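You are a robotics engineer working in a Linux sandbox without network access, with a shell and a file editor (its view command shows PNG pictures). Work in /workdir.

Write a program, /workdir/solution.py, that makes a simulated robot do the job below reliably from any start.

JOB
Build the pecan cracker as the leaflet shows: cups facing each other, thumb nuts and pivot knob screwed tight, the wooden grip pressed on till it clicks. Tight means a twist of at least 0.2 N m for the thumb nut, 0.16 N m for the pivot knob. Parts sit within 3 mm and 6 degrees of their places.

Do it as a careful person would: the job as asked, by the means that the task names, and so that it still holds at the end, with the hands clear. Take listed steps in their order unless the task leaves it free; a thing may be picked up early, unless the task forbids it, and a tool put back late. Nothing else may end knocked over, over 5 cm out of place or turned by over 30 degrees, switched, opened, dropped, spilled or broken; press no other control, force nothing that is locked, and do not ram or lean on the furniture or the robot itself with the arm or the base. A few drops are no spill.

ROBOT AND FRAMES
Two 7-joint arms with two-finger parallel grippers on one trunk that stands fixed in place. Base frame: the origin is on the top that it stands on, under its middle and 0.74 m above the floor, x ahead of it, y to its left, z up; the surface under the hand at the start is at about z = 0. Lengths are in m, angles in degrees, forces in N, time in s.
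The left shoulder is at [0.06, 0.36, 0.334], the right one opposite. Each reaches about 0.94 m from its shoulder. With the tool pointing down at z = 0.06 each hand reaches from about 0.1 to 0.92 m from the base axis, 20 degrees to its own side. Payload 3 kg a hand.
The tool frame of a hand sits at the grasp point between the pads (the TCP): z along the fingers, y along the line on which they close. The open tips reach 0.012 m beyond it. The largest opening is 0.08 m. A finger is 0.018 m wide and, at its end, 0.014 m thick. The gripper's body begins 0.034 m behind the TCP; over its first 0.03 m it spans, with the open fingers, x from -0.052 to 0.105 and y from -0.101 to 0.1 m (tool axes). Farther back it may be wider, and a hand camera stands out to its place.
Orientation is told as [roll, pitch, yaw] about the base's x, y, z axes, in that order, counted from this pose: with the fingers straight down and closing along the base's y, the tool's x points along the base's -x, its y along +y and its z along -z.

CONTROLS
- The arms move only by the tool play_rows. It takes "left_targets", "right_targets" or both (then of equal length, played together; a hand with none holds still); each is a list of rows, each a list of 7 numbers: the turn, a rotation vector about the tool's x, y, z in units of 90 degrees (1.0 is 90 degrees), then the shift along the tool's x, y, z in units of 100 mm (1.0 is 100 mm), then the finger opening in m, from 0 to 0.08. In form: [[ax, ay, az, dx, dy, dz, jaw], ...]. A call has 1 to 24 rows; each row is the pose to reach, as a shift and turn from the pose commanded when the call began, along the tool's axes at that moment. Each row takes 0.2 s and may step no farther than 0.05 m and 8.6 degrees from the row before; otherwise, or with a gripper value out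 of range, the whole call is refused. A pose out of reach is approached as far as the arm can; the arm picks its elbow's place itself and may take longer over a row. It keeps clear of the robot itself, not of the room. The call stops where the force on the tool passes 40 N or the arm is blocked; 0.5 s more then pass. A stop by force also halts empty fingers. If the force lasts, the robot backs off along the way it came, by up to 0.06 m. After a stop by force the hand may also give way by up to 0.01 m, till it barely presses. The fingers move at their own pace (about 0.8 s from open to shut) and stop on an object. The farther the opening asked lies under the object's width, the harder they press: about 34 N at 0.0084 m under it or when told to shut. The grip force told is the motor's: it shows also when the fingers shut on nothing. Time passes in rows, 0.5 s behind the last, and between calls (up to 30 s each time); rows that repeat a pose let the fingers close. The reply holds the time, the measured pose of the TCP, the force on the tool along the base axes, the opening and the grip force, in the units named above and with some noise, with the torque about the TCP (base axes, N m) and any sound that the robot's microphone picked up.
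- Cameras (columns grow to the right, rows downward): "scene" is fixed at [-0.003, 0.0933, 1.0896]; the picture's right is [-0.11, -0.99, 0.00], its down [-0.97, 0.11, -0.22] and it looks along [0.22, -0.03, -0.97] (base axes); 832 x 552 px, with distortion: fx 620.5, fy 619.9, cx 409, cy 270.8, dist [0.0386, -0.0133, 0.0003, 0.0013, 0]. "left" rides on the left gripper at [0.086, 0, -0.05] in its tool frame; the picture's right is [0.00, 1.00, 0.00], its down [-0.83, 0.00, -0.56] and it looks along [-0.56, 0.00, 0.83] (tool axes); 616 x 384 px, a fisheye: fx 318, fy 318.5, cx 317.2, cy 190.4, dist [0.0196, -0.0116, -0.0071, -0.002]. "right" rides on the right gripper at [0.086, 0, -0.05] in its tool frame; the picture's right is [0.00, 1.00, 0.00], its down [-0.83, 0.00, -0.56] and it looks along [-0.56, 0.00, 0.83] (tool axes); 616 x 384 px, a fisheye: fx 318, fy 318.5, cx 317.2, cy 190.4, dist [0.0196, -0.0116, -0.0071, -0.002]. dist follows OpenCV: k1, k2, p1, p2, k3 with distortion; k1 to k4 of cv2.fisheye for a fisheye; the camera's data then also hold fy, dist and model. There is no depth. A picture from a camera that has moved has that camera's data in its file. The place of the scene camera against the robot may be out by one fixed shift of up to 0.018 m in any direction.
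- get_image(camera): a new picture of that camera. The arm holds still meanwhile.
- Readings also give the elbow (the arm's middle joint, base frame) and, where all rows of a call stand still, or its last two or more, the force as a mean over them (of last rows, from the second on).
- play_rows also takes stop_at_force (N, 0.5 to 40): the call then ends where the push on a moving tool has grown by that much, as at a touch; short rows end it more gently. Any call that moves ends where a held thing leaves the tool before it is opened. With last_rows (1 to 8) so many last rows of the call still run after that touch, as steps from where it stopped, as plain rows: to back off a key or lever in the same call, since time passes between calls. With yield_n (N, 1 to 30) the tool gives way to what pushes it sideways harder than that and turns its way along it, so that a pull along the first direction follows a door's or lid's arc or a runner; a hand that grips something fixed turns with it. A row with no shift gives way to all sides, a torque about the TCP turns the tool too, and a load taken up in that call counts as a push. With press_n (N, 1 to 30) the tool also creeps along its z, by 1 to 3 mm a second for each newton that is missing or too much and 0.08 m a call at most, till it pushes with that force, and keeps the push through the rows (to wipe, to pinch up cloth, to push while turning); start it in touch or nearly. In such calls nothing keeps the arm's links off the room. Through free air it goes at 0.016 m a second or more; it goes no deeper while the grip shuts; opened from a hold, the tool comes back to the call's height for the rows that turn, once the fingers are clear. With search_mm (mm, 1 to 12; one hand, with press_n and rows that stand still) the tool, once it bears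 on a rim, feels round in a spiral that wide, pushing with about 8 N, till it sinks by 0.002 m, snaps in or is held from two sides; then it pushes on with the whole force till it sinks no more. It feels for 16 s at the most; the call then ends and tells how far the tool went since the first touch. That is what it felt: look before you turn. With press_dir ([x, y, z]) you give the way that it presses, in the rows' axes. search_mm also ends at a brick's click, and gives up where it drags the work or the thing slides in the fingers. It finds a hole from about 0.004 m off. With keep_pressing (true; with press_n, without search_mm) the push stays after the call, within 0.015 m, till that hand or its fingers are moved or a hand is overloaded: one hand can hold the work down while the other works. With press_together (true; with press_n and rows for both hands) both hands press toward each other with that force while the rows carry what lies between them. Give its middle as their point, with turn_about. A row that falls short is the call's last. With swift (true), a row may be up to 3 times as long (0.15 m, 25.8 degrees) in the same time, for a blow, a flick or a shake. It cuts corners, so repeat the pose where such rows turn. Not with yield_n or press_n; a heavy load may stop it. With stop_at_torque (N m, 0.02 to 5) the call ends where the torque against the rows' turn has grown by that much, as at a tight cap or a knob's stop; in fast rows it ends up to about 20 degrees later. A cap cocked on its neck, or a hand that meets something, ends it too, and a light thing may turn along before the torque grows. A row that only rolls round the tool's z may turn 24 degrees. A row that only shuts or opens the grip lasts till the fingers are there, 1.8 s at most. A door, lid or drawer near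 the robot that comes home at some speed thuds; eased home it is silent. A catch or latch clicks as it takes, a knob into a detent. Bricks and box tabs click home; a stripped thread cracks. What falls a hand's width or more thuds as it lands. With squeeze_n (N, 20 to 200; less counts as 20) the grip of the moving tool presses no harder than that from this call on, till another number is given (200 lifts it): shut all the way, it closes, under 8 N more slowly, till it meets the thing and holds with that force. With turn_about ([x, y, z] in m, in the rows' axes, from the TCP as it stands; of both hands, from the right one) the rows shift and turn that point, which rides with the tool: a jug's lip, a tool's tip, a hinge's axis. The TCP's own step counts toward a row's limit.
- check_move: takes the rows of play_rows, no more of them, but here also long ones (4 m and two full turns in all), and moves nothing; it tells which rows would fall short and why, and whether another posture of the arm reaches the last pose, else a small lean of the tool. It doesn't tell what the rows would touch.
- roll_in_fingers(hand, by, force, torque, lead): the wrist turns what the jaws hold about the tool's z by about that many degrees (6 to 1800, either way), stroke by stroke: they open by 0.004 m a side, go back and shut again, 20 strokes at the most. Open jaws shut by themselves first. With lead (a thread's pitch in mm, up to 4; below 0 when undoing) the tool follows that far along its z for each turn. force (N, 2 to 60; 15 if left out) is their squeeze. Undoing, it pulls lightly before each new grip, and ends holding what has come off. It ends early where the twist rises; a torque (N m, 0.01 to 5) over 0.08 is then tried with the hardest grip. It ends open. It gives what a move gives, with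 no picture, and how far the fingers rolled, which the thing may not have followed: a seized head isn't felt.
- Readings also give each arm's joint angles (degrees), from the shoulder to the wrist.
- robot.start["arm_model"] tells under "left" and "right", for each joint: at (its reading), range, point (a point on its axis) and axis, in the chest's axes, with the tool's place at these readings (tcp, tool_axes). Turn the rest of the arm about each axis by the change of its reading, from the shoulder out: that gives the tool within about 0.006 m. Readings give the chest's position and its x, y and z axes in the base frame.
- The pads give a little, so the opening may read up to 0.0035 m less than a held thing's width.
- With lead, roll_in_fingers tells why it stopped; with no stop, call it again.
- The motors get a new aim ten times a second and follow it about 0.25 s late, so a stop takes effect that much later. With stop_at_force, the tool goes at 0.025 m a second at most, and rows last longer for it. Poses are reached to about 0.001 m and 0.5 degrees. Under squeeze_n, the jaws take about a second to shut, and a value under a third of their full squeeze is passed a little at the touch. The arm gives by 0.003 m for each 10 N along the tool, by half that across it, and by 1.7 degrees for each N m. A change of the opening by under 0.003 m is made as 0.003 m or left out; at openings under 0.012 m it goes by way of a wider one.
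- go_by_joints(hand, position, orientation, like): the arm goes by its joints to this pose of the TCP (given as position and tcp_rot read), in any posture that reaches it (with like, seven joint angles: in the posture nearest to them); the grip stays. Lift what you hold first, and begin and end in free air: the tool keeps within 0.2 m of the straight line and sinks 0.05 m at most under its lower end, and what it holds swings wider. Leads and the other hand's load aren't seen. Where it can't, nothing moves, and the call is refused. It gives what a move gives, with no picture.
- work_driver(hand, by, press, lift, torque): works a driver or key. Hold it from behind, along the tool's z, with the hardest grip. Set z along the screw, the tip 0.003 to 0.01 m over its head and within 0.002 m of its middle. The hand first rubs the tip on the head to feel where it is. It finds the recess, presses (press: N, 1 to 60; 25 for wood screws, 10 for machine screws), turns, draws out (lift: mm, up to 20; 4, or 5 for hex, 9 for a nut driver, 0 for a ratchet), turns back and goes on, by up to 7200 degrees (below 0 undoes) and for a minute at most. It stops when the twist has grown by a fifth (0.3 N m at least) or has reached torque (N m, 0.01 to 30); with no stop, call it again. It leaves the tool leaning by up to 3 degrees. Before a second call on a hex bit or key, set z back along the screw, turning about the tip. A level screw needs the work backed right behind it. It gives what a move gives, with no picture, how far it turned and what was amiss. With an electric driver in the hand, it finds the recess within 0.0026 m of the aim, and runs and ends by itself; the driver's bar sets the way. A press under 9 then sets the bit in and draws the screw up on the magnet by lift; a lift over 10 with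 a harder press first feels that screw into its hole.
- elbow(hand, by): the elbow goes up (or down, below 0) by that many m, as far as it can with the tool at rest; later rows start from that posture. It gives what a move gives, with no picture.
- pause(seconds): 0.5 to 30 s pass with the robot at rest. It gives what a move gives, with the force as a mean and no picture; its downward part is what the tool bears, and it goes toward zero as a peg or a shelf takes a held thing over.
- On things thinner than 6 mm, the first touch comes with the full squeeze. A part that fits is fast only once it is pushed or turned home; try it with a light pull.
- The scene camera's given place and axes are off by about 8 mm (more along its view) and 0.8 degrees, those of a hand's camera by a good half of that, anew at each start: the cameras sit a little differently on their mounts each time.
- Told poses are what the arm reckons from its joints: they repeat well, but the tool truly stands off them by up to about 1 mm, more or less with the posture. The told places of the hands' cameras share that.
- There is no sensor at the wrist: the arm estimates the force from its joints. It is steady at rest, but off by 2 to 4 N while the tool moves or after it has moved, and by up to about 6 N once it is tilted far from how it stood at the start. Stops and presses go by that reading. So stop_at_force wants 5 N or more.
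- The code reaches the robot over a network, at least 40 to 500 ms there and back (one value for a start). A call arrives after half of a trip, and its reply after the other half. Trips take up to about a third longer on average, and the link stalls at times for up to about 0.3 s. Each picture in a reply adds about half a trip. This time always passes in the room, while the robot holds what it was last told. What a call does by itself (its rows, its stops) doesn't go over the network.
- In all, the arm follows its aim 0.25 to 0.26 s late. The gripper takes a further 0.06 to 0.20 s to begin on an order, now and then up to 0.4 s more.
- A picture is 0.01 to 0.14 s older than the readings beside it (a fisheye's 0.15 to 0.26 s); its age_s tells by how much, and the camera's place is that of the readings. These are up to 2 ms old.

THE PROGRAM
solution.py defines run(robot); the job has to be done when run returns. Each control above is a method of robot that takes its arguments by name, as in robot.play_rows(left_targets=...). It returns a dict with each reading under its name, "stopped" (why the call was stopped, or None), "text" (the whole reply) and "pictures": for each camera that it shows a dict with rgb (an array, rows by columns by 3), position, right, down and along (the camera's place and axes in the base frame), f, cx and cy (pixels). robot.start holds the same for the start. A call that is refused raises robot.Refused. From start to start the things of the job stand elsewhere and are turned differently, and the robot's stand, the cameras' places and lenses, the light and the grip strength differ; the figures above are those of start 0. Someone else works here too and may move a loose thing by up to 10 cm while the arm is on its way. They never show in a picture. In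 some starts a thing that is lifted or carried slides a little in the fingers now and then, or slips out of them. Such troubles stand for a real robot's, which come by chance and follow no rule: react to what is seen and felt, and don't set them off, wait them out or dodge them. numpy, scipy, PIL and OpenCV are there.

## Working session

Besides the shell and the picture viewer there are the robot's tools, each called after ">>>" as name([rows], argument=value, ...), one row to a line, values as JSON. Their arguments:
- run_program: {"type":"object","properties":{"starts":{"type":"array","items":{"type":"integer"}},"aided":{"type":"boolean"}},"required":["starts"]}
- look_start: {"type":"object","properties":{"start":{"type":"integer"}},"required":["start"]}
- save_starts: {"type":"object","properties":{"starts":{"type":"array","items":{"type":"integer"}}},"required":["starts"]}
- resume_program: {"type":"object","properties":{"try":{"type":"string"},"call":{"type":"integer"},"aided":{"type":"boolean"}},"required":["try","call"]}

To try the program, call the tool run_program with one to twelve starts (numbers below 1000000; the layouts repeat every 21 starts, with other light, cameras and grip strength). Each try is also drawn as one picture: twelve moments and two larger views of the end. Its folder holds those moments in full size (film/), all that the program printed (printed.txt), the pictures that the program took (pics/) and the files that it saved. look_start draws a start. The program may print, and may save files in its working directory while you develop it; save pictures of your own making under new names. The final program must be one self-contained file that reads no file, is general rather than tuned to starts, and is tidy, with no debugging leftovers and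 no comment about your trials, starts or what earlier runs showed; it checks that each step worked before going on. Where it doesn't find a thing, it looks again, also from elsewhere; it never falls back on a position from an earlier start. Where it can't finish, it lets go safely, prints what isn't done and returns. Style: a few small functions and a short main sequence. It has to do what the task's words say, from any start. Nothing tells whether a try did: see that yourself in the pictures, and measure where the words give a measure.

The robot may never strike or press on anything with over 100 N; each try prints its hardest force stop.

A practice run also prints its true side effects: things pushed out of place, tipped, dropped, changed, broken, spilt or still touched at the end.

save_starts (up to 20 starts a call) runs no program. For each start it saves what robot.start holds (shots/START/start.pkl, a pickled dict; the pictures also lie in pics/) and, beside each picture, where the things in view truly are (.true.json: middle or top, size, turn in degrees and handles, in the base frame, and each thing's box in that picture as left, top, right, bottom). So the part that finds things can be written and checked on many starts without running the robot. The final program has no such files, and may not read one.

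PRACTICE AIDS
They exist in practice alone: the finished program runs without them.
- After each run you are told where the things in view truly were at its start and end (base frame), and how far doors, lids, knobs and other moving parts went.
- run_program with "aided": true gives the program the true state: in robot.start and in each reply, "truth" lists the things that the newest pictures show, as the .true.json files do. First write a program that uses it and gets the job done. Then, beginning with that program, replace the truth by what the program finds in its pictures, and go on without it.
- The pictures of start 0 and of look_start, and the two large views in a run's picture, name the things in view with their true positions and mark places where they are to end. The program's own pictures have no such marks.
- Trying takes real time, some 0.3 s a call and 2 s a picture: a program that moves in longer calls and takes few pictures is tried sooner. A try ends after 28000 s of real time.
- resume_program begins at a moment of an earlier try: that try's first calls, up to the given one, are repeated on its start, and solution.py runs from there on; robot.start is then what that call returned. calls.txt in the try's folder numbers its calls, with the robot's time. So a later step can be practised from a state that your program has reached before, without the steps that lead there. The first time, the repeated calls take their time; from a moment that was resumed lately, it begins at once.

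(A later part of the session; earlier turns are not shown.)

View /workdir/tmp/m0.jpg

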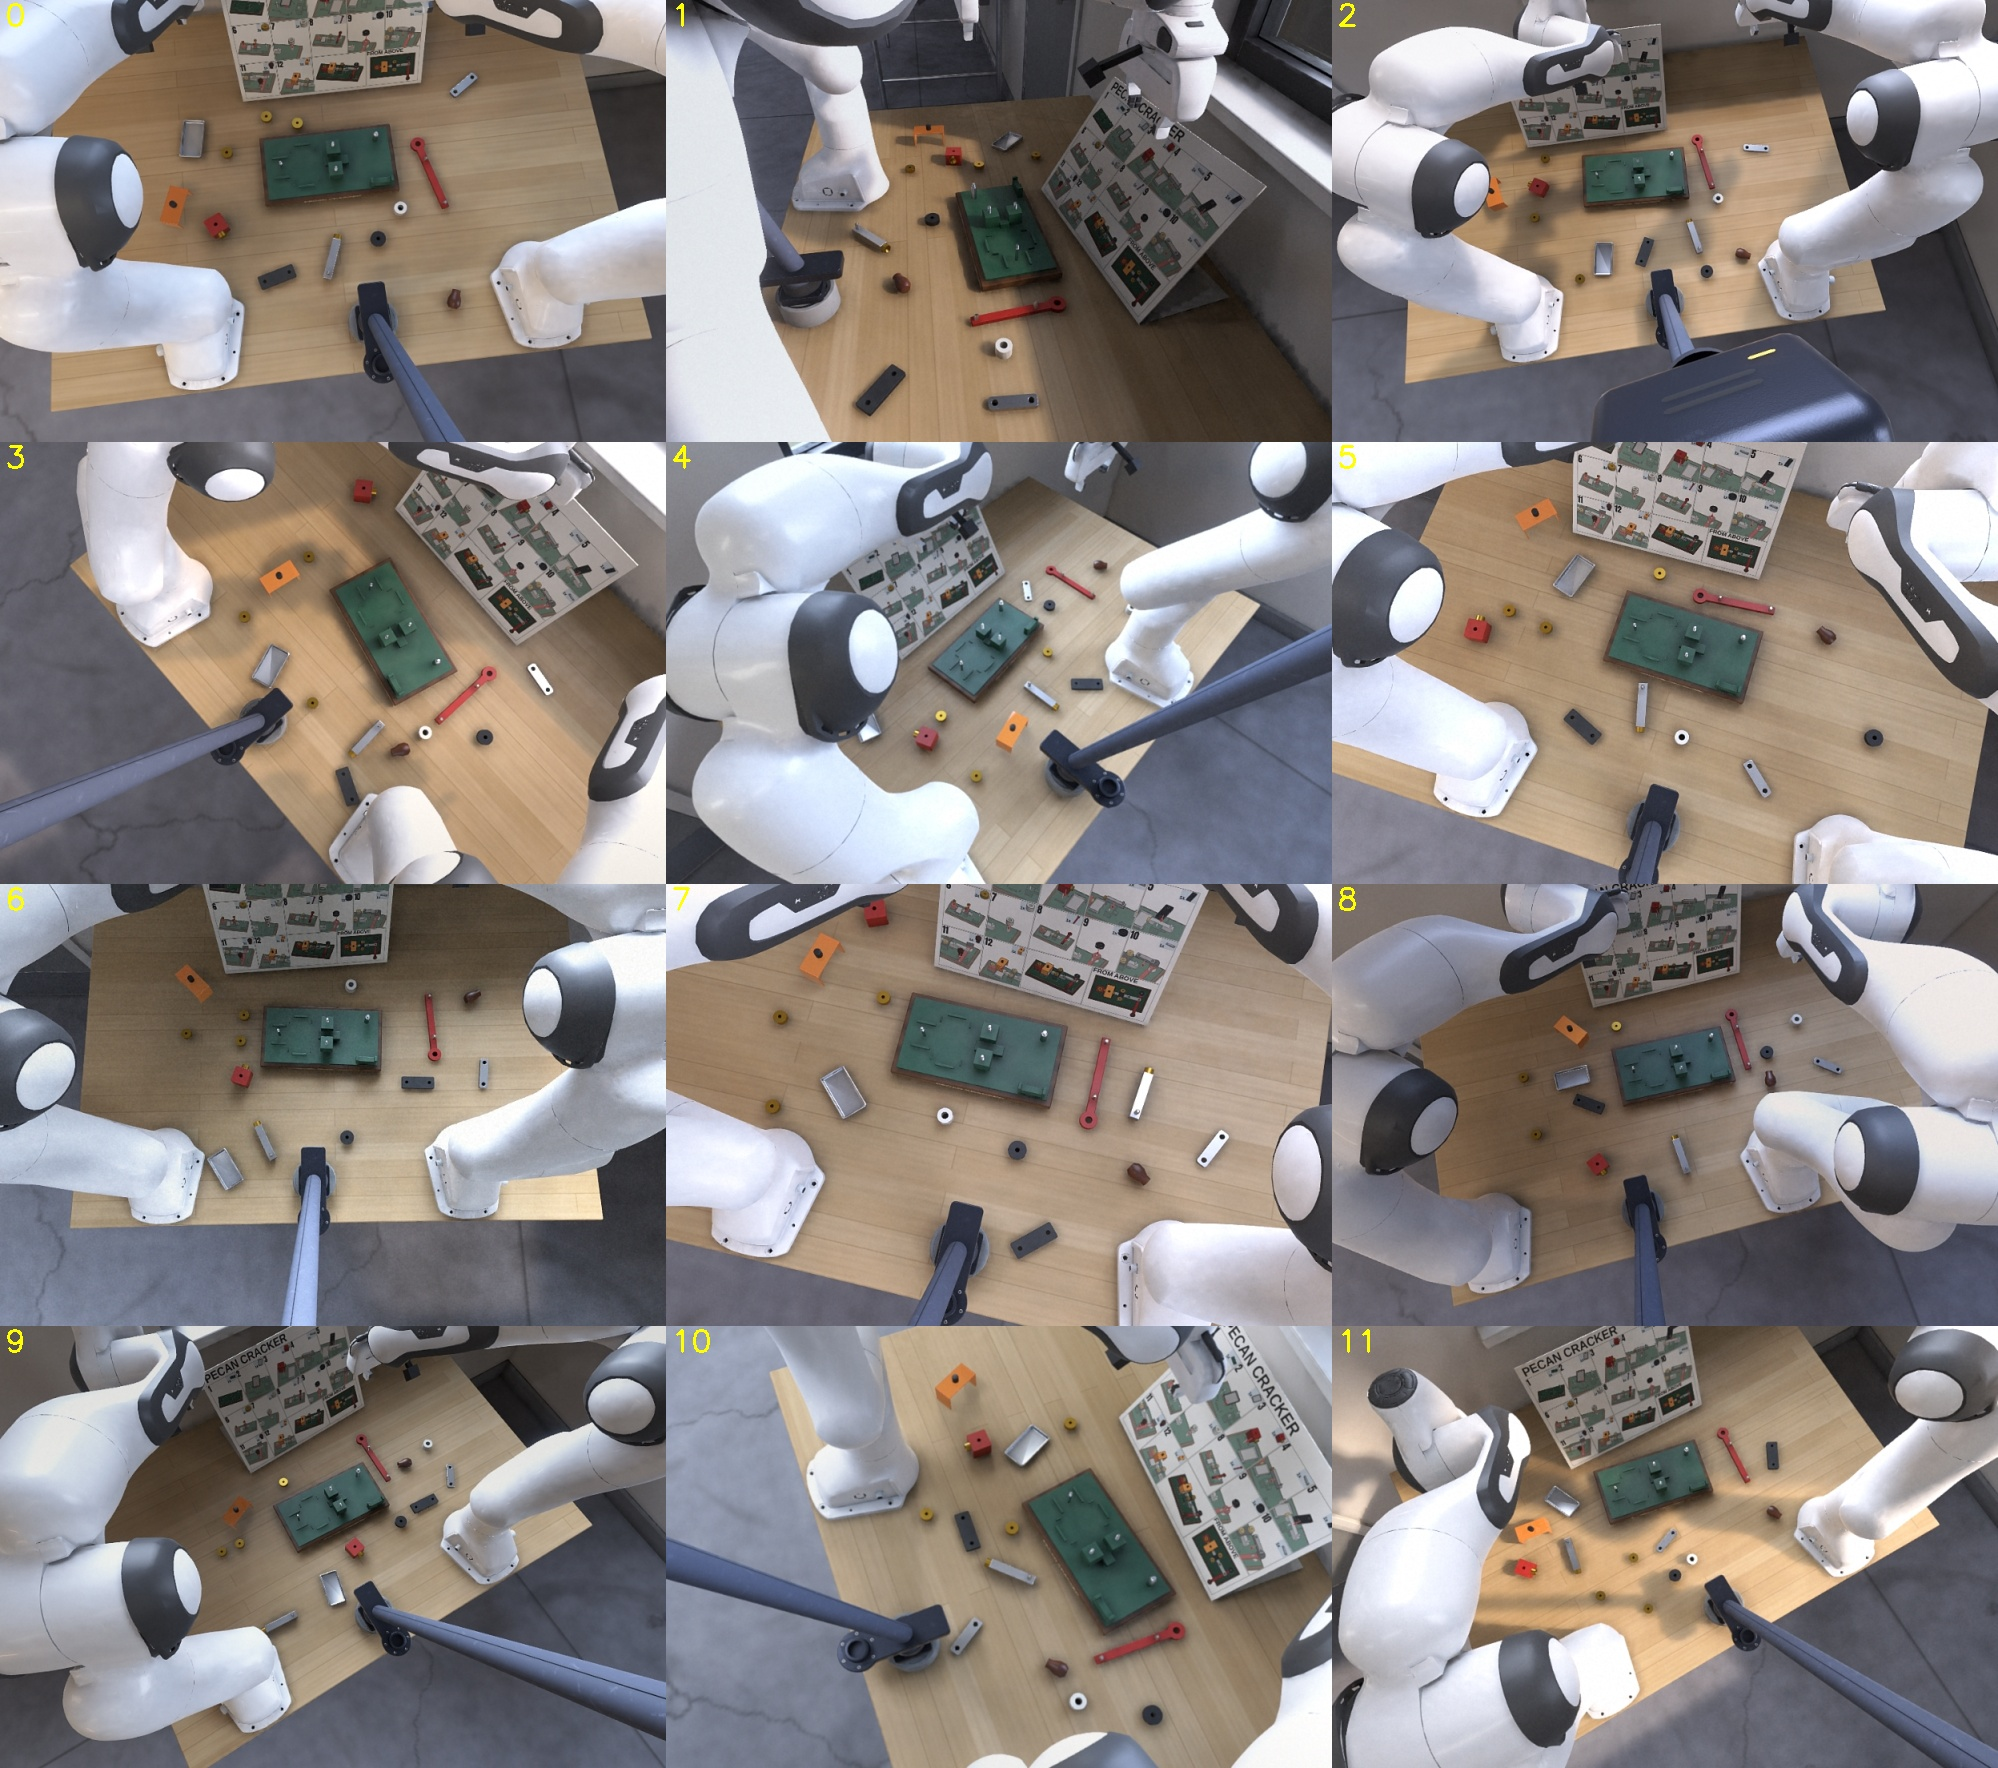

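View /workdir/tmp/m1.jpg

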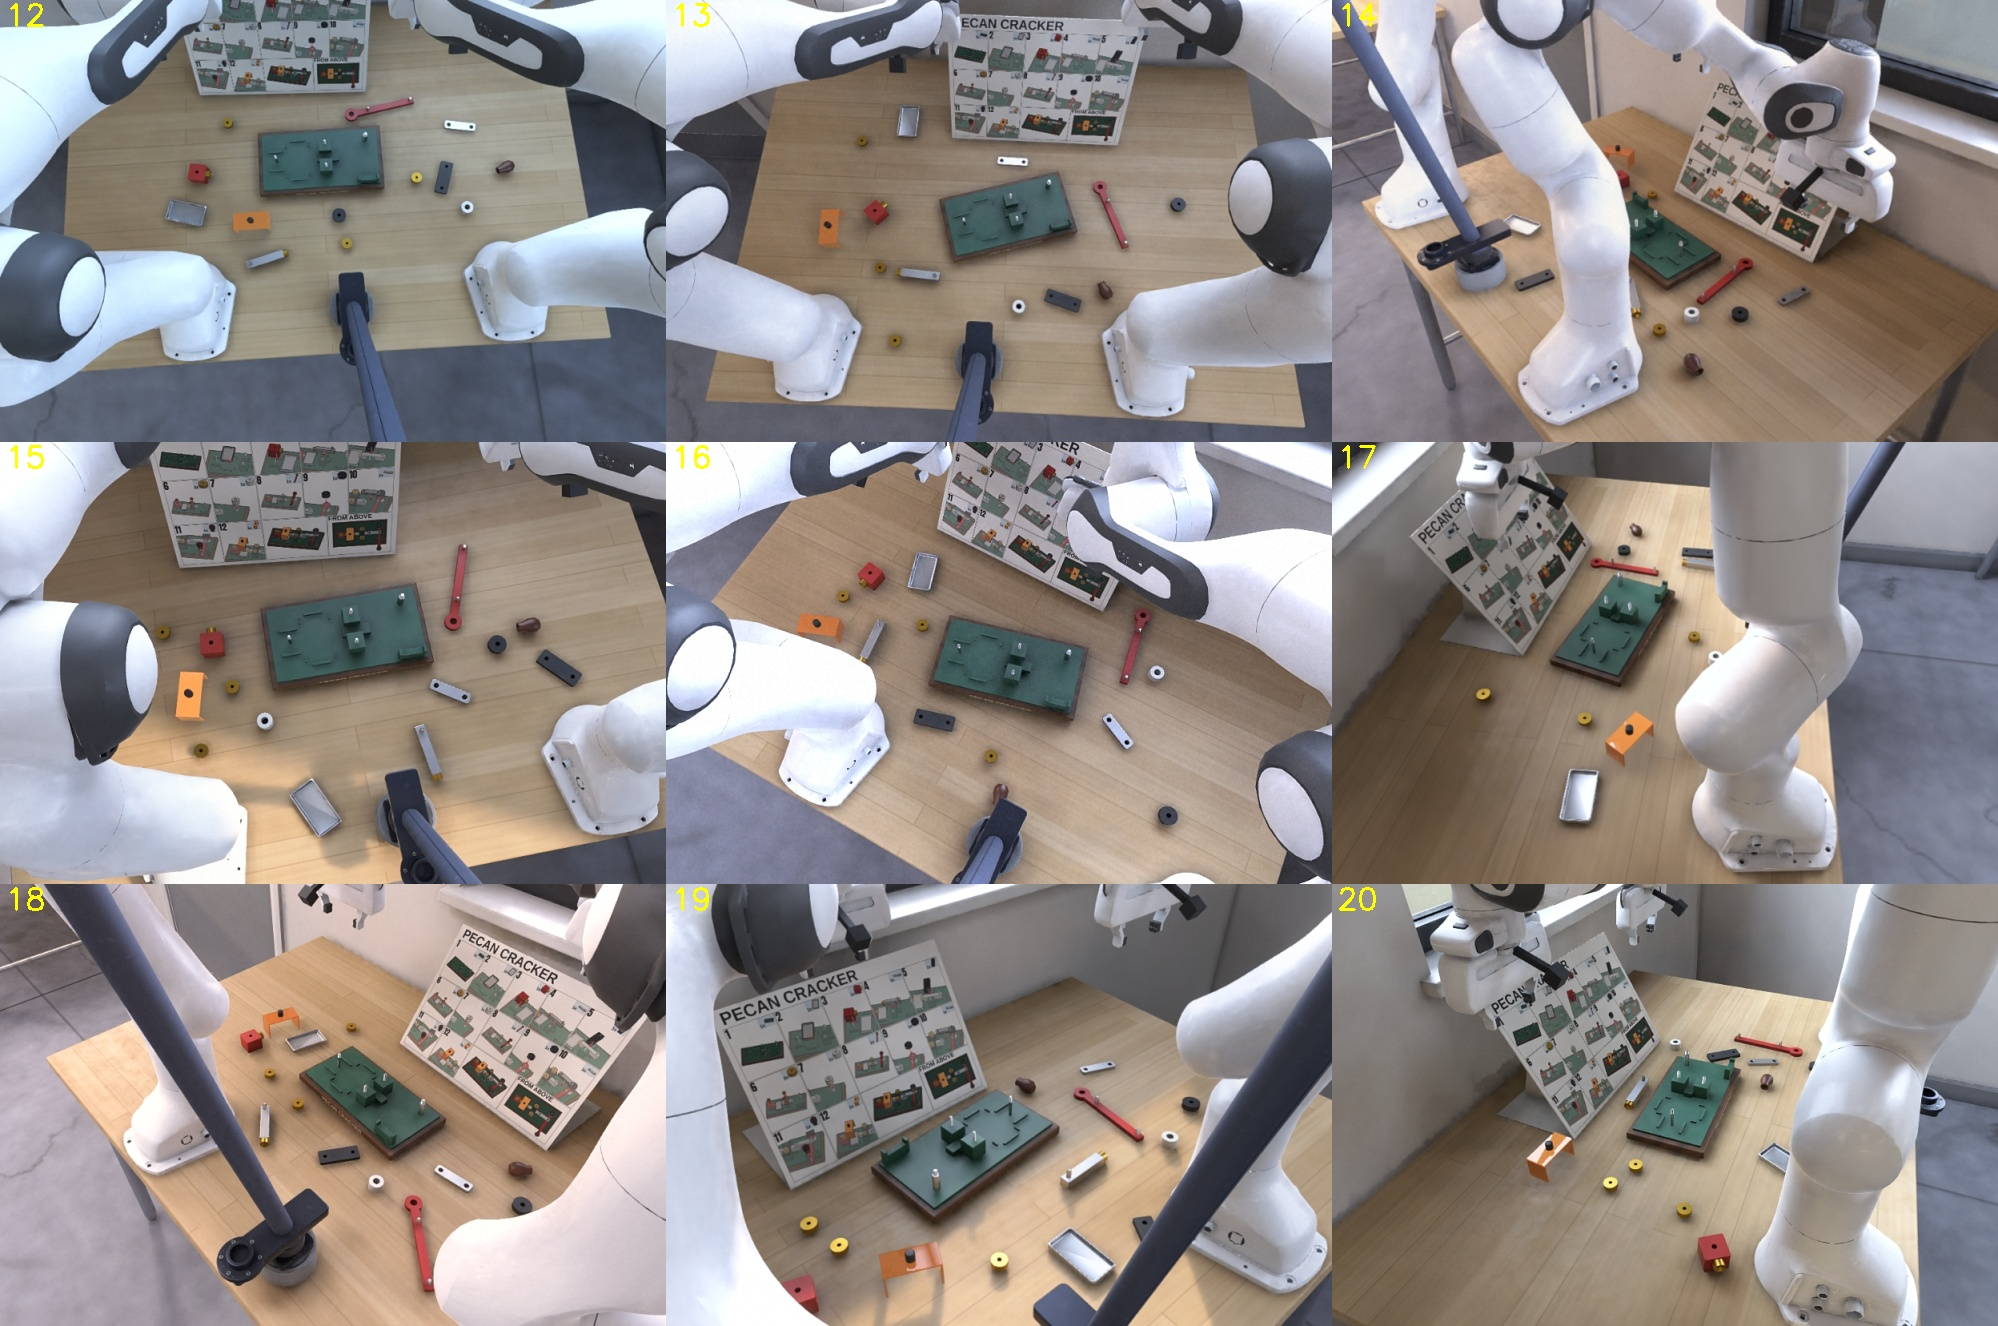

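```bash
cd /workdir; python3 -c "
import json,collections
T=collections.defaultdict(list)
for s in range(21):
    seen={}
    for c in 'scene','left','right':
        for t in json.load(open(f'shots/{s}/pics/000_{c}.true.json'))['things']:
            seen[(t['name'],tuple(t['centre']))]=t
    for t in seen.values(): T[t['name']].append((s,t))
    print(s,len(seen),end='; ')
print()
for n,l in T.items():
    print(n,set(tuple(t['size']) for s,t in l), set(t['tilt'] for s,t in l), set(k for s,t in l for k in t))
    print('  ',' '.join(f\"{s}:({t['centre'][0]*1000:.0f},{t['centre'][1]*1000:.0f},{t['yaw']:.0f})\" for s,t in l))
"
```

```text
0 15; 1 15; 2 15; 3 15; 4 15; 5 15; 6 15; 7 15; 8 15; 9 15; 10 15; 11 15; 12 15; 13 15; 14 15; 15 15; 16 15; 17 13; 18 15; 19 15; 20 15; 
cracker base {(0.3, 0.16, 0.076)} {0} {'name', 'box', 'tilt', 'centre', 'foot_top_z', 'size', 'yaw'}
   0:(355,50,-90) 1:(378,134,94) 2:(366,33,-93) 3:(347,-40,-103) 4:(364,-123,-85) 5:(355,50,-90) 6:(351,-22,-93) 7:(355,50,-90) 8:(337,-162,-91) 9:(326,-61,-92) 10:(389,45,-82) 11:(389,-9,-101) 12:(355,50,-90) 13:(331,-51,-74) 14:(344,-150,90) 15:(340,33,-91) 16:(319,134,-76) 17:(344,-19,-103) 18:(364,161,-94) 19:(410,-143,96) 20:(351,57,-89)
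shell pan {(0.05, 0.09, 0.011)} {0} {'name', 'box', 'tilt', 'centre', 'foot_top_z', 'size', 'yaw'}
   0:(456,353,-99) 1:(454,509,135) 2:(142,148,82) 3:(92,84,109) 4:(427,235,-108) 5:(435,321,-106) 6:(30,213,122) 7:(221,276,135) 8:(371,101,1) 9:(118,56,78) 10:(351,301,-63) 11:(464,238,-65) 12:(248,380,-16) 13:(582,212,-91) 14:(151,104,-160) 15:(45,147,-65) 16:(430,404,107) 17:(315,378,-174) 18:(392,405,-105) 19:(133,-132,-89) 20:(125,155,65)
anvil block {(0.05, 0.04, 0.032)} {0} {'name', 'box', 'tilt', 'centre', 'foot_top_z', 'size', 'yaw'}
   0:(239,307,-154) 1:(298,436,-99) 2:(373,312,60) 3:(525,243,-50) 4:(292,164,22) 5:(260,468,7) 6:(257,174,-19) 7:(583,312,23) 8:(127,80,-157) 9:(177,-53,-169) 10:(254,336,-179) 11:(341,402,-139) 12:(340,341,-99) 13:(330,259,-42) 14:(440,101,178) 15:(374,279,-5) 16:(358,495,172) 18:(291,483,-8) 19:(323,215,72) 20:(186,402,125)
ram bar {(0.099, 0.018, 0.034)} {0} {'name', 'box', 'tilt', 'centre', 'foot_top_z', 'size', 'yaw'}
   0:(147,66,159) 1:(99,155,134) 2:(168,-108,-171) 3:(140,-178,4) 4:(166,-109,3) 5:(207,92,14) 6:(96,120,-155) 7:(341,-256,173) 8:(107,-123,-176) 9:(109,225,-94) 10:(217,61,-45) 11:(314,282,-10) 12:(124,189,104) 13:(182,149,-95) 14:(197,-274,61) 15:(100,-68,7) 16:(234,412,7) 17:(183,-270,177) 18:(147,251,51) 19:(250,-262,92) 20:(468,72,-88)
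keeper plate {(0.03, 0.08, 0.008)} {0} {'name', 'box', 'tilt', 'centre', 'foot_top_z', 'size', 'yaw'}
   0:(117,190,15) 1:(131,-188,138) 2:(145,35,63) 3:(42,-225,-23) 4:(105,-218,-47) 5:(134,195,-23) 6:(234,-259,-2) 7:(42,-121,42) 8:(291,74,145) 9:(197,-301,176) 10:(171,170,178) 11:(291,-340,62) 12:(295,-247,72) 13:(137,-182,163) 14:(76,-89,-98) 15:(206,-340,-49) 16:(151,215,-165) 17:(201,-326,92) 18:(211,95,59) 19:(89,-235,59) 20:(336,-159,130)
pivot spacer {(0.028, 0.028, 0.02)} {0} {'name', 'box', 'tilt', 'centre', 'foot_top_z', 'size', 'yaw'}
   0:(235,-95,-140) 1:(329,-151,-49) 2:(265,-192,-60) 3:(244,-253,-44) 4:(158,-497,2) 5:(175,-3,-73) 6:(489,-98,132) 7:(219,82,155) 8:(380,-517,-23) 9:(349,-414,-26) 10:(239,-204,112) 11:(147,8,177) 12:(216,-289,19) 13:(118,-82,-175) 14:(252,-390,104) 15:(211,208,-155) 16:(447,-138,76) 17:(122,43,-119) 18:(212,-3,44) 19:(204,-428,80) 20:(461,-150,-77)
cracker lever {(0.032, 0.176, 0.026)} {0} {'name', 'box', 'tilt', 'centre', 'foot_top_z', 'size', 'yaw'}
   0:(312,-176,-76) 1:(370,-78,-85) 2:(389,-174,-84) 3:(368,-255,-90) 4:(348,-462,-89) 5:(480,-23,5) 6:(378,-300,93) 7:(344,-174,89) 8:(368,-355,-90) 9:(399,-254,-91) 10:(387,-151,-91) 11:(346,-247,-95) 12:(485,-105,10) 13:(348,-300,-70) 14:(380,-356,-82) 15:(397,-197,69) 16:(486,-75,-82) 17:(374,-232,-95) 18:(187,-131,-40) 19:(327,-406,-96) 20:(243,-245,87)
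toggle link {(0.075, 0.02, 0.008)} {0} {'name', 'box', 'tilt', 'centre', 'foot_top_z', 'size', 'yaw'}
   0:(514,-288,125) 1:(327,-241,-4) 2:(408,-335,-102) 3:(514,-338,80) 4:(419,-348,-42) 5:(144,-168,48) 6:(255,-423,173) 7:(271,-398,-27) 8:(238,-559,-129) 9:(231,-417,-32) 10:(97,-23,-148) 11:(226,41,-69) 12:(424,-300,79) 13:(478,-60,-92) 14:(451,-479,173) 15:(201,-134,-124) 16:(301,-117,63) 18:(332,-90,97) 19:(441,-505,-111) 20:(238,-166,24)
shell guard {(0.041, 0.081, 0.057)} {0} {'name', 'box', 'tilt', 'centre', 'foot_top_z', 'size', 'yaw'}
   0:(293,393,-109) 1:(241,547,85) 2:(366,430,-77) 3:(238,215,81) 4:(153,16,13) 5:(530,436,-132) 6:(495,299,134) 7:(458,381,-104) 8:(488,75,-52) 9:(438,181,28) 10:(261,478,117) 11:(423,340,-8) 12:(211,219,0) 13:(281,360,-86) 14:(512,194,29) 15:(279,329,77) 16:(207,518,20) 17:(254,267,-29) 18:(381,486,-106) 19:(260,74,156) 20:(526,322,-5)
thumb nut {(0.026, 0.026, 0.014)} {0} {'name', 'box', 'tilt', 'centre', 'foot_top_z', 'size', 'yaw'}
   0:(488,179,45) 0:(464,110,91) 0:(411,277,-102) 1:(516,421,-136) 1:(360,398,170) 1:(184,410,53) 2:(96,217,140) 2:(285,327,102) 2:(463,287,-51) 3:(121,207,-53) 3:(106,-41,106) 3:(324,215,-12) 4:(144,144,19) 4:(237,-221,75) 4:(307,100,52) 5:(317,423,-11) 5:(306,337,-147) 5:(494,146,90) 6:(414,175,1) 6:(347,182,88) 6:(368,318,125) 7:(333,430,-36) 7:(166,392,158) 7:(414,252,-10) 8:(245,219,21) 8:(482,-43,-129) 8:(402,224,135) 9:(359,219,128) 9:(463,22,-17) 9:(363,272,-101) 10:(108,230,18) 10:(254,142,167) 10:(453,315,44) 11:(91,174,-161) 11:(229,142,79) 11:(184,267,-100) 12:(148,0,159) 12:(470,275,50) 12:(298,-179,-15) 13:(518,323,126) 13:(35,186,92) 13:(195,239,45) 14:(472,-3,100) 14:(315,239,-5) 14:(180,-378,121) 15:(413,368,95) 15:(181,328,2) 15:(285,256,129) 16:(295,525,-1) 16:(140,80,-31) 16:(316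,339,-144) 17:(173,-15,120) 17:(553,210,122) 17:(347,232,114) 18:(237,252,-81) 18:(510,366,37) 18:(252,369,54) 19:(433,144,69) 19:(198,-33,-179) 19:(367,129,-100) 20:(259,335,82) 20:(399,331,-31) 20:(377,274,-126)
pivot knob {(0.034, 0.034, 0.015)} {0} {'name', 'box', 'tilt', 'centre', 'foot_top_z', 'size', 'yaw'}
   0:(174,-38,146) 1:(230,200,-40) 2:(67,-125,166) 3:(334,-347,12) 4:(335,-348,-119) 5:(291,-365,2) 6:(101,-79,120) 7:(188,-59,-63) 8:(312,-414,112) 9:(184,-209,-83) 10:(351,-270,-36) 11:(132,68,-128) 12:(217,14,64) 13:(377,-458,-129) 14:(327,-448,-133) 15:(270,-239,52) 16:(198,-260,-36) 17:(388,-297,-108) 18:(372,-211,-96) 19:(242,-544,116) 20:(116,-185,103)
lever grip {(0.028, 0.028, 0.039)} {90} {'name', 'box', 'tilt', 'centre', 'foot_top_z', 'size', 'yaw'}
   0:(26,-180,-23) 1:(162,17,115) 2:(98,-230,-117) 3:(179,-244,154) 4:(321,-574,-143) 5:(468,-225,62) 6:(454,-405,-62) 7:(195,-276,-123) 8:(239,-399,-8) 9:(331,-320,73) 10:(228,-136,131) 11:(148,-252,-158) 12:(307,-392,110) 13:(162,-275,27) 14:(170,-485,-102) 15:(294,-304,89) 16:(83,32,-171) 17:(375,-388,-52) 18:(437,-165,-46) 19:(483,-340,7) 20:(211,-73,91)
leaflet {(0.42, 0.193, 0.265)} {0} {'name', 'box', 'tilt', 'centre', 'foot_top_z', 'size', 'yaw'}
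   0:(631,20,-90) 1:(628,88,-80) 2:(604,126,-90) 3:(637,-46,-93) 4:(606,-146,-88) 5:(635,153,-88) 6:(639,22,-86) 7:(583,-40,-94) 8:(653,-203,-89) 9:(651,-112,-86) 10:(647,82,-91) 11:(627,-40,-92) 12:(638,131,-93) 13:(632,-115,-91) 14:(645,-220,-85) 15:(609,102,-97) 16:(630,221,-92) 17:(595,-122,-95) 18:(637,29,-95) 19:(626,-75,-88) 20:(612,38,-92)
```

```bash
cd /workdir; mkdir -p dev; cat > dev/lib0.py <<'EOF'
import numpy as np, cv2, pickle, os, time
from scipy.spatial.transform import Rotation as Rot
R0 = np.diag([-1., 1., -1.])
def rpy(r=0,p=0,y=0): return Rot.from_euler('xyz',[r,p,y],degrees=True).as_matrix()@R0
class Arm:
    def __init__(s, robot, side):
        s.robot, s.side = robot, side
        s.read(robot.start); s.cp, s.cR = s.p.copy(), s.R.copy(); s.jaw=0.08
    def read(s, r):
        s.r=r
        s.p=np.array(r[s.side+'_position']); s.R=rpy(*r[s.side+'_tcp_rot']); s.q=np.array(r[s.side+'_joint angles'])
        s.f=np.array(r[s.side+'_contact_force']); s.w=r[s.side+'_width']; s.tq=np.array(r[s.side+'_wrist_torque'])
        return r
    def rows(s, poses, **kw):
        rows=[]
        for p,R in poses:
            rows.append([*(Rot.from_matrix(s.cR.T@R).as_rotvec(degrees=True)/90), *(s.cR.T@(p-s.cp)*10), s.jaw])
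        r=s.read(s.robot.play_rows(**{s.side+'_targets':[[float(v) for v in r] for r in rows]}, **kw))
        if r['stopped'] or kw or np.linalg.norm(s.p-poses[-1][0])>0.004: s.cp,s.cR=s.p.copy(),s.R.copy()
        else: s.cp,s.cR=poses[-1]
        return r
    def go(s, p=None, R=None, step=0.04, ang=7, jaw=None, hold=0, **kw):
        if jaw is not None: s.jaw=jaw
        p=s.cp if p is None else np.array(p,float); R=s.cR if R is None else R
        rv=Rot.from_matrix(R@s.cR.T).as_rotvec()
        n=max(1,int(np.ceil(max(np.linalg.norm(p-s.cp)/step, np.degrees(np.linalg.norm(rv))/ang))))
        poses=[(s.cp+(p-s.cp)*t, Rot.from_rotvec(rv*t).as_matrix()@s.cR) for t in np.arange(1,n+1)/n]
        poses+=poses[-1:]*hold
        for i in range(0,len(poses),24):
            r=s.rows(poses[i:i+24],**kw)
            if r['stopped']: print('STOP',r['stopped']); break
        return r
    def pic(s):
        r=s.robot.get_image(camera=s.side); s.read(r)
        return r['pictures'][s.side]
EOF
cat > dev/e1.py <<'EOF'
def run(robot):
    print(os.getcwd(), os.listdir('.'))
    L,Rr=Arm(robot,'left'),Arm(robot,'right')
    print(robot.start.get('truth'))
    L.go([0.45,0.4,0.35])
    # leaflet plane: bottom (0.535,0), top(0.69?,0.265)
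    r=Rr.go([0.42,-0.1,0.32]); print(r['text']); print(r.keys(), r['pictures'].keys())
    out=[]
    for (x,z) in [(0.56,0.255),(0.515,0.19),(0.47,0.13)]:
        for y in (-0.14,-0.06,0.02,0.10,0.18):
            Rr.go([x,y,z],rpy(0,-15,0),hold=2)
            out.append(Rr.pic())
        print(Rr.r['text'])
    pickle.dump(out,open('leaf.pkl','wb'))
EOF
cat dev/lib0.py dev/e1.py > solution.py
```

```text
(no output)
```

>>> run_program(starts=[0], aided=true)

```text
start 0: the program crashed; ended at 5 s after 4 calls; force stops 0; side effects: none; picture: runs/004_start0/film.png
truly, at the start (base frame, m): cracker base middle [0.355, 0.05, 0.038], turned -90.0 degrees; shell pan middle [0.456, 0.353, 0.006], turned -99.0 degrees; anvil block middle [0.239, 0.307, 0.016], turned -154.0 degrees; ram bar middle [0.147, 0.066, 0.017], turned 159.0 degrees; keeper plate middle [0.117, 0.19, 0.004], turned 15.0 degrees; pivot spacer middle [0.235, -0.095, 0.01], turned -140.0 degrees; cracker lever middle [0.312, -0.176, 0.013], turned -76.0 degrees; toggle link middle [0.514, -0.288, 0.004], turned 125.0 degrees; shell guard middle [0.293, 0.393, 0.029], turned -109.0 degrees; thumb nut middle [0.488, 0.179, 0.007], turned 45.0 degrees; thumb nut middle [0.464, 0.11, 0.007], turned 91.0 degrees; thumb nut middle [0.411, 0.277, 0.007], turned -102.0 degrees; pivot knob middle [0.174, -0.038, 0.008], turned 146.0 degrees; lever grip middle [0.026, -0.18, 0.014], turned -23.0 degrees; leaflet middle [0.631, 0.02, 0.133], turned -90.0 degrees
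truly, at the end (base frame, m): cracker base middle [0.355, 0.05, 0.038], turned -90.0 degrees; shell pan middle [0.456, 0.353, 0.006], turned -99.0 degrees; anvil block middle [0.239, 0.307, 0.016], turned -154.0 degrees; ram bar middle [0.147, 0.066, 0.017], turned 159.0 degrees; keeper plate middle [0.117, 0.19, 0.004], turned 15.0 degrees; pivot spacer middle [0.235, -0.095, 0.01], turned -140.0 degrees; cracker lever middle [0.312, -0.176, 0.013], turned -76.0 degrees; toggle link middle [0.514, -0.288, 0.004], turned 125.0 degrees; shell guard middle [0.293, 0.393, 0.029], turned -109.0 degrees; thumb nut middle [0.488, 0.179, 0.007], turned 45.0 degrees; thumb nut middle [0.464, 0.11, 0.007], turned 91.0 degrees; thumb nut middle [0.411, 0.277, 0.007], turned -102.0 degrees; pivot knob middle [0.174, -0.038, 0.008], turned 146.0 degrees; lever grip middle [0.026, -0.18, 0.014], turned -23.0 degrees; leaflet middle [0.631, 0.02, 0.133], turned -90.0 degrees
 [0.0, 0.014]}, {'name': 'thumb nut', 'centre': [0.411, 0.277, 0.007], 'size': [0.026, 0.026, 0.014], 'yaw': -102.0, 'tilt': 0, 'foot_top_z': [0.0, 0.014]}, {'name': 'pivot knob', 'centre': [0.174, -0.038, 0.008], 'size': [0.034, 0.034, 0.015], 'yaw': 146.0, 'tilt': 0, 'foot_top_z': [0.0, 0.015]}, {'name': 'lever grip', 'centre': [0.026, -0.18, 0.014], 'size': [0.028, 0.028, 0.039], 'yaw': -23.0, 'tilt': 90, 'foot_top_z': [0.0, 0.028]}, {'name': 'leaflet', 'centre': [0.631, 0.02, 0.133], 'size': [0.42, 0.193, 0.265], 'yaw': -90.0, 'tilt': 0, 'foot_top_z': [0.0, 0.265]}]
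time_s: 3.0
left_position: [0.4502, 0.3996, 0.3496]
left_tcp_rot: [0.0, 0.0, 0.0]
left_contact_force: [0.7, -0.6, -1.1]
left_wrist_torque: [-0.07, 0.09, 0.01]
left_width: 0.08
left_finger_force: 0.0
left_joint angles: [-1.2, -28.3, -4.1, 144.3, -2.2, 64.0, -3.9]
left_elbow: [-0.0172, 0.3641, 0.651]
right_position: [0.4196, -0.0997, 0.3198]
right_tcp_rot: [-0.2, -0.1, 0.1]
right_contact_force: [-2.1, -0.3, 1.7]
right_wrist_torque: [0.05, -0.21, -0.24]
right_width: 0.08
right_finger_force: 0.0
right_joint angles: [21.2, -17.5, 14.1, 138.9, 4.7, 58.2, 32.1]
right_elbow: [0.0352, -0.3479, 0.659]
right joints allow a turn about the tool's z of: [90.0, -250.0]
chest position: [-0.0001, -0.0001, 0.334]
chest axes: [[1.0, 0.0, 0.0], [0.0, 1.0, 0.0], [0.0, 0.0, 1.0]]
dict_keys(['stopped', 'text', 'time_s', 'left_position', 'left_tcp_rot', 'left_contact_force', 'left_wrist_torque', 'left_width', 'left_finger_force', 'left_joint angles', 'left_elbow', 'right_position', 'right_tcp_rot', 'right_contact_force', 'right_wrist_torque', 'right_width', 'right_finger_force', 'right_joint angles', 'right_elbow', "right joints allow a turn about the tool's z of", 'chest position', 'chest axes', 'truth', 'pictures']) dict_keys([])
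Traceback (most recent call last):
  File "solution.py", line 47, in run
    out.append(Rr.pic())
               ~~~~~~^^
  File "solution.py", line 34, in pic
    r=s.robot.get_image(camera=s.side); s.read(r)
                                        ~~~~~~^^^
  File "solution.py", line 11, in read
    s.p=np.array(r[s.side+'_position']); s.R=rpy(*r[s.side+'_tcp_rot']); s.q=np.array(r[s.side+'_joint angles'])
                 ~^^^^^^^^^^^^^^^^^^^^
KeyError: 'right_position'
```

```bash
cd /workdir; sed -i "s/r=s.robot.get_image(camera=s.side); s.read(r)/r=s.robot.get_image(camera=s.side); s.pr=r/" dev/lib0.py; sed -i "s/print(robot.start.get('truth'))/pass/; s/r=Rr.go(\[0.42,-0.1,0.32\]);.*/r=Rr.go([0.42,-0.1,0.32])/; s/print(Rr.r\['text'\])/print(Rr.pr.keys(),Rr.pr['text'])/" dev/e1.py; cat dev/lib0.py dev/e1.py > solution.py
```

```text
(no output)
```

>>> run_program(starts=[0], aided=true)

```text
start 0: the program ran to its end; ended at 30 s after 32 calls; force stops 0; side effects: none; picture: runs/005_start0/film.png
truly, at the start (base frame, m): cracker base middle [0.355, 0.05, 0.038], turned -90.0 degrees; shell pan middle [0.456, 0.353, 0.006], turned -99.0 degrees; anvil block middle [0.239, 0.307, 0.016], turned -154.0 degrees; ram bar middle [0.147, 0.066, 0.017], turned 159.0 degrees; keeper plate middle [0.117, 0.19, 0.004], turned 15.0 degrees; pivot spacer middle [0.235, -0.095, 0.01], turned -140.0 degrees; cracker lever middle [0.312, -0.176, 0.013], turned -76.0 degrees; toggle link middle [0.514, -0.288, 0.004], turned 125.0 degrees; shell guard middle [0.293, 0.393, 0.029], turned -109.0 degrees; thumb nut middle [0.488, 0.179, 0.007], turned 45.0 degrees; thumb nut middle [0.464, 0.11, 0.007], turned 91.0 degrees; thumb nut middle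 [0.411, 0.277, 0.007], turned -102.0 degrees; pivot knob middle [0.174, -0.038, 0.008], turned 146.0 degrees; lever grip middle [0.026, -0.18, 0.014], turned -23.0 degrees; leaflet middle [0.631, 0.02, 0.133], turned -90.0 degrees
truly, at the end (base frame, m): cracker base middle [0.355, 0.05, 0.038], turned -90.0 degrees; shell pan middle [0.456, 0.353, 0.006], turned -99.0 degrees; anvil block middle [0.239, 0.307, 0.016], turned -154.0 degrees; ram bar middle [0.147, 0.066, 0.017], turned 159.0 degrees; keeper plate middle [0.117, 0.19, 0.004], turned 15.0 degrees; pivot spacer middle [0.235, -0.095, 0.01], turned -140.0 degrees; cracker lever middle [0.312, -0.176, 0.013], turned -76.0 degrees; toggle link middle [0.514, -0.288, 0.004], turned 125.0 degrees; shell guard middle [0.293, 0.393, 0.029], turned -109.0 degrees; thumb nut middle [0.488, 0.179, 0.007], turned 45.0 degrees; thumb nut middle [0.464, 0.11, 0.007], turned 91.0 degrees; thumb nut middle [0.411, 0.277, 0.007], turned -102.0 degrees; pivot knob middle [0.174, -0.038, 0.008], turned 146.0 degrees; lever grip middle [0.026, -0.18, 0.014], turned -23.0 degrees; leaflet middle [0.631, 0.02, 0.133], turned -90.0 degrees
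/workdir/runs/005_start0 ['.link', 'solution.py', 'printed.txt', 'pics']
dict_keys(['stopped', 'text', 'taken', 'truth', 'pictures']) taken
dict_keys(['stopped', 'text', 'taken', 'truth', 'pictures']) taken
dict_keys(['stopped', 'text', 'taken', 'truth', 'pictures']) taken
```

```bash
cd /workdir; ls runs/005_start0 runs/005_start0/pics | head -40; cat runs/005_start0/calls.txt | head -8; cat > dev/cam0.py <<'EOF'
import numpy as np, cv2
def project(pic, P):
    P=np.asarray(P,float); d=P-pic['position']
    x,y,z=d@pic['right'],d@pic['down'],d@pic['along']
    k=pic['dist']
    if pic['model']=='fisheye':
        r=np.hypot(x,y)+1e-12; t=np.arctan2(r,z); t2=t*t
        s=t*(1+t2*(k[0]+t2*(k[1]+t2*(k[2]+t2*k[3]))))/r
        u,v=x*s,y*s
    else:
        a,b=x/z,y/z; r2=a*a+b*b; g=1+r2*(k[0]+r2*(k[1]+r2*k[4]))
        u=a*g+2*k[2]*a*b+k[3]*(r2+2*a*a); v=b*g+k[2]*(r2+2*b*b)+2*k[3]*a*b
    return np.stack([pic['cx']+pic['f']*u,pic['cy']+pic['fy']*v],-1)
def rect(pic,o,ex,ey,w,h,res):
    g=np.stack(np.meshgrid(np.arange(w)-w/2,np.arange(h)-h/2),-1)*res
    P=np.array(o)+g[...,:1]*np.array(ex)+g[...,1:]*np.array(ey)
    uv=project(pic,P).astype(np.float32)
    return cv2.remap(pic['rgb'],uv[...,0],uv[...,1],cv2.INTER_CUBIC)
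EOF
python3 -c "
import sys;sys.path.insert(0,'dev')
from cam0 import *
import pickle
P=pickle.load(open('runs/005_start0/leaf.pkl','rb'))
ims=[p['rgb'][::-1,::-1,::-1] for p in P]
cv2.imwrite('tmp/a.png',np.vstack([np.hstack([ims[r*5+c] for c in (4,2,0)]) for r in range(3)]))
"
```

```text
runs/005_start0:
calls.txt
film
film.png
leaf.pkl
pics
printed.txt
solution.py

runs/005_start0/pics:
000_left.json
000_left.png
000_right.json
000_right.png
000_scene.json
000_scene.png
004_right.json
004_right.png
007_right.json
007_right.png
009_right.json
009_right.png
011_right.json
011_right.png
013_right.json
013_right.png
016_right.json
016_right.png
018_right.json
018_right.png
020_right.json
020_right.png
022_right.json
022_right.png
025_right.json
025_right.png
027_right.json
027_right.png
029_right.json
029_right.png
1 1.6 s play_rows
2 3.0 s play_rows
3 4.8 s play_rows
4 4.9 s get_image
5 6.5 s play_rows
6 6.6 s get_image
7 8.0 s play_rows
8 8.1 s get_image
```

View /workdir/tmp/a.png

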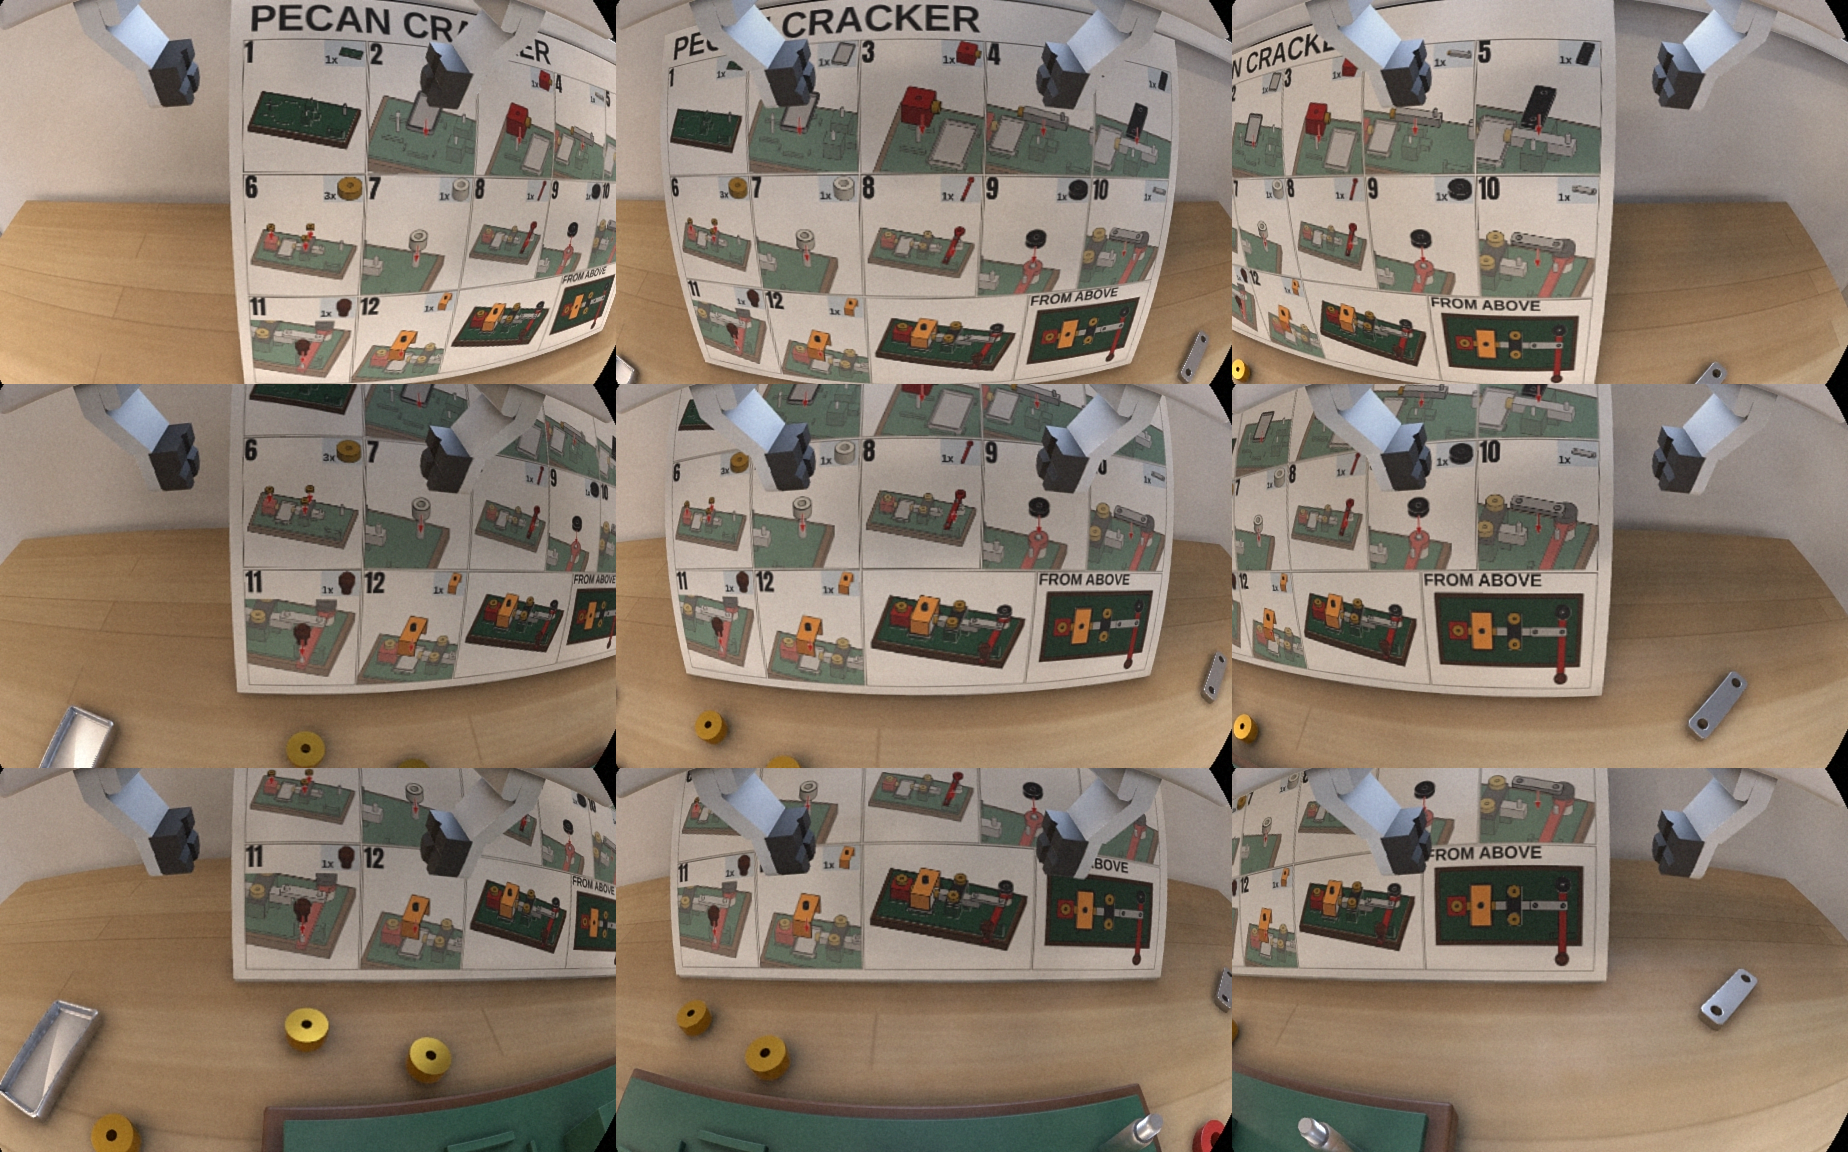

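```bash
cd /workdir; cat > dev/e2.py <<'EOF'
def run(robot):
    L,Rr=Arm(robot,'left'),Arm(robot,'right')
    L.go([0.45,0.5,0.35])
    Rr.go([0.42,-0.1,0.32])
    out=[]
    n=np.array([-0.82,0,0.57])
    for k,(z,pit) in enumerate([(0.255,-45),(0.18,-45),(0.11,-35)]):
        for y in (-0.14,-0.06,0.02,0.10,0.18)[::1 if k%2==0 else -1]:
            p=np.array([0.535+0.7*z,y,z])+n*0.035
            Rr.go(p,rpy(0,pit,0),hold=2)
            out.append(Rr.pic())
    Rr.go([0.45,-0.1,0.3],rpy())
    pickle.dump(out,open('leaf.pkl','wb'))
    T=robot.start['truth']
    out=[]
    for t in T:
        if t['name']=='leaflet': continue
    print(Rr.r['text'])
EOF
cat dev/lib0.py dev/e2.py > solution.py
```

```text
(no output)
```

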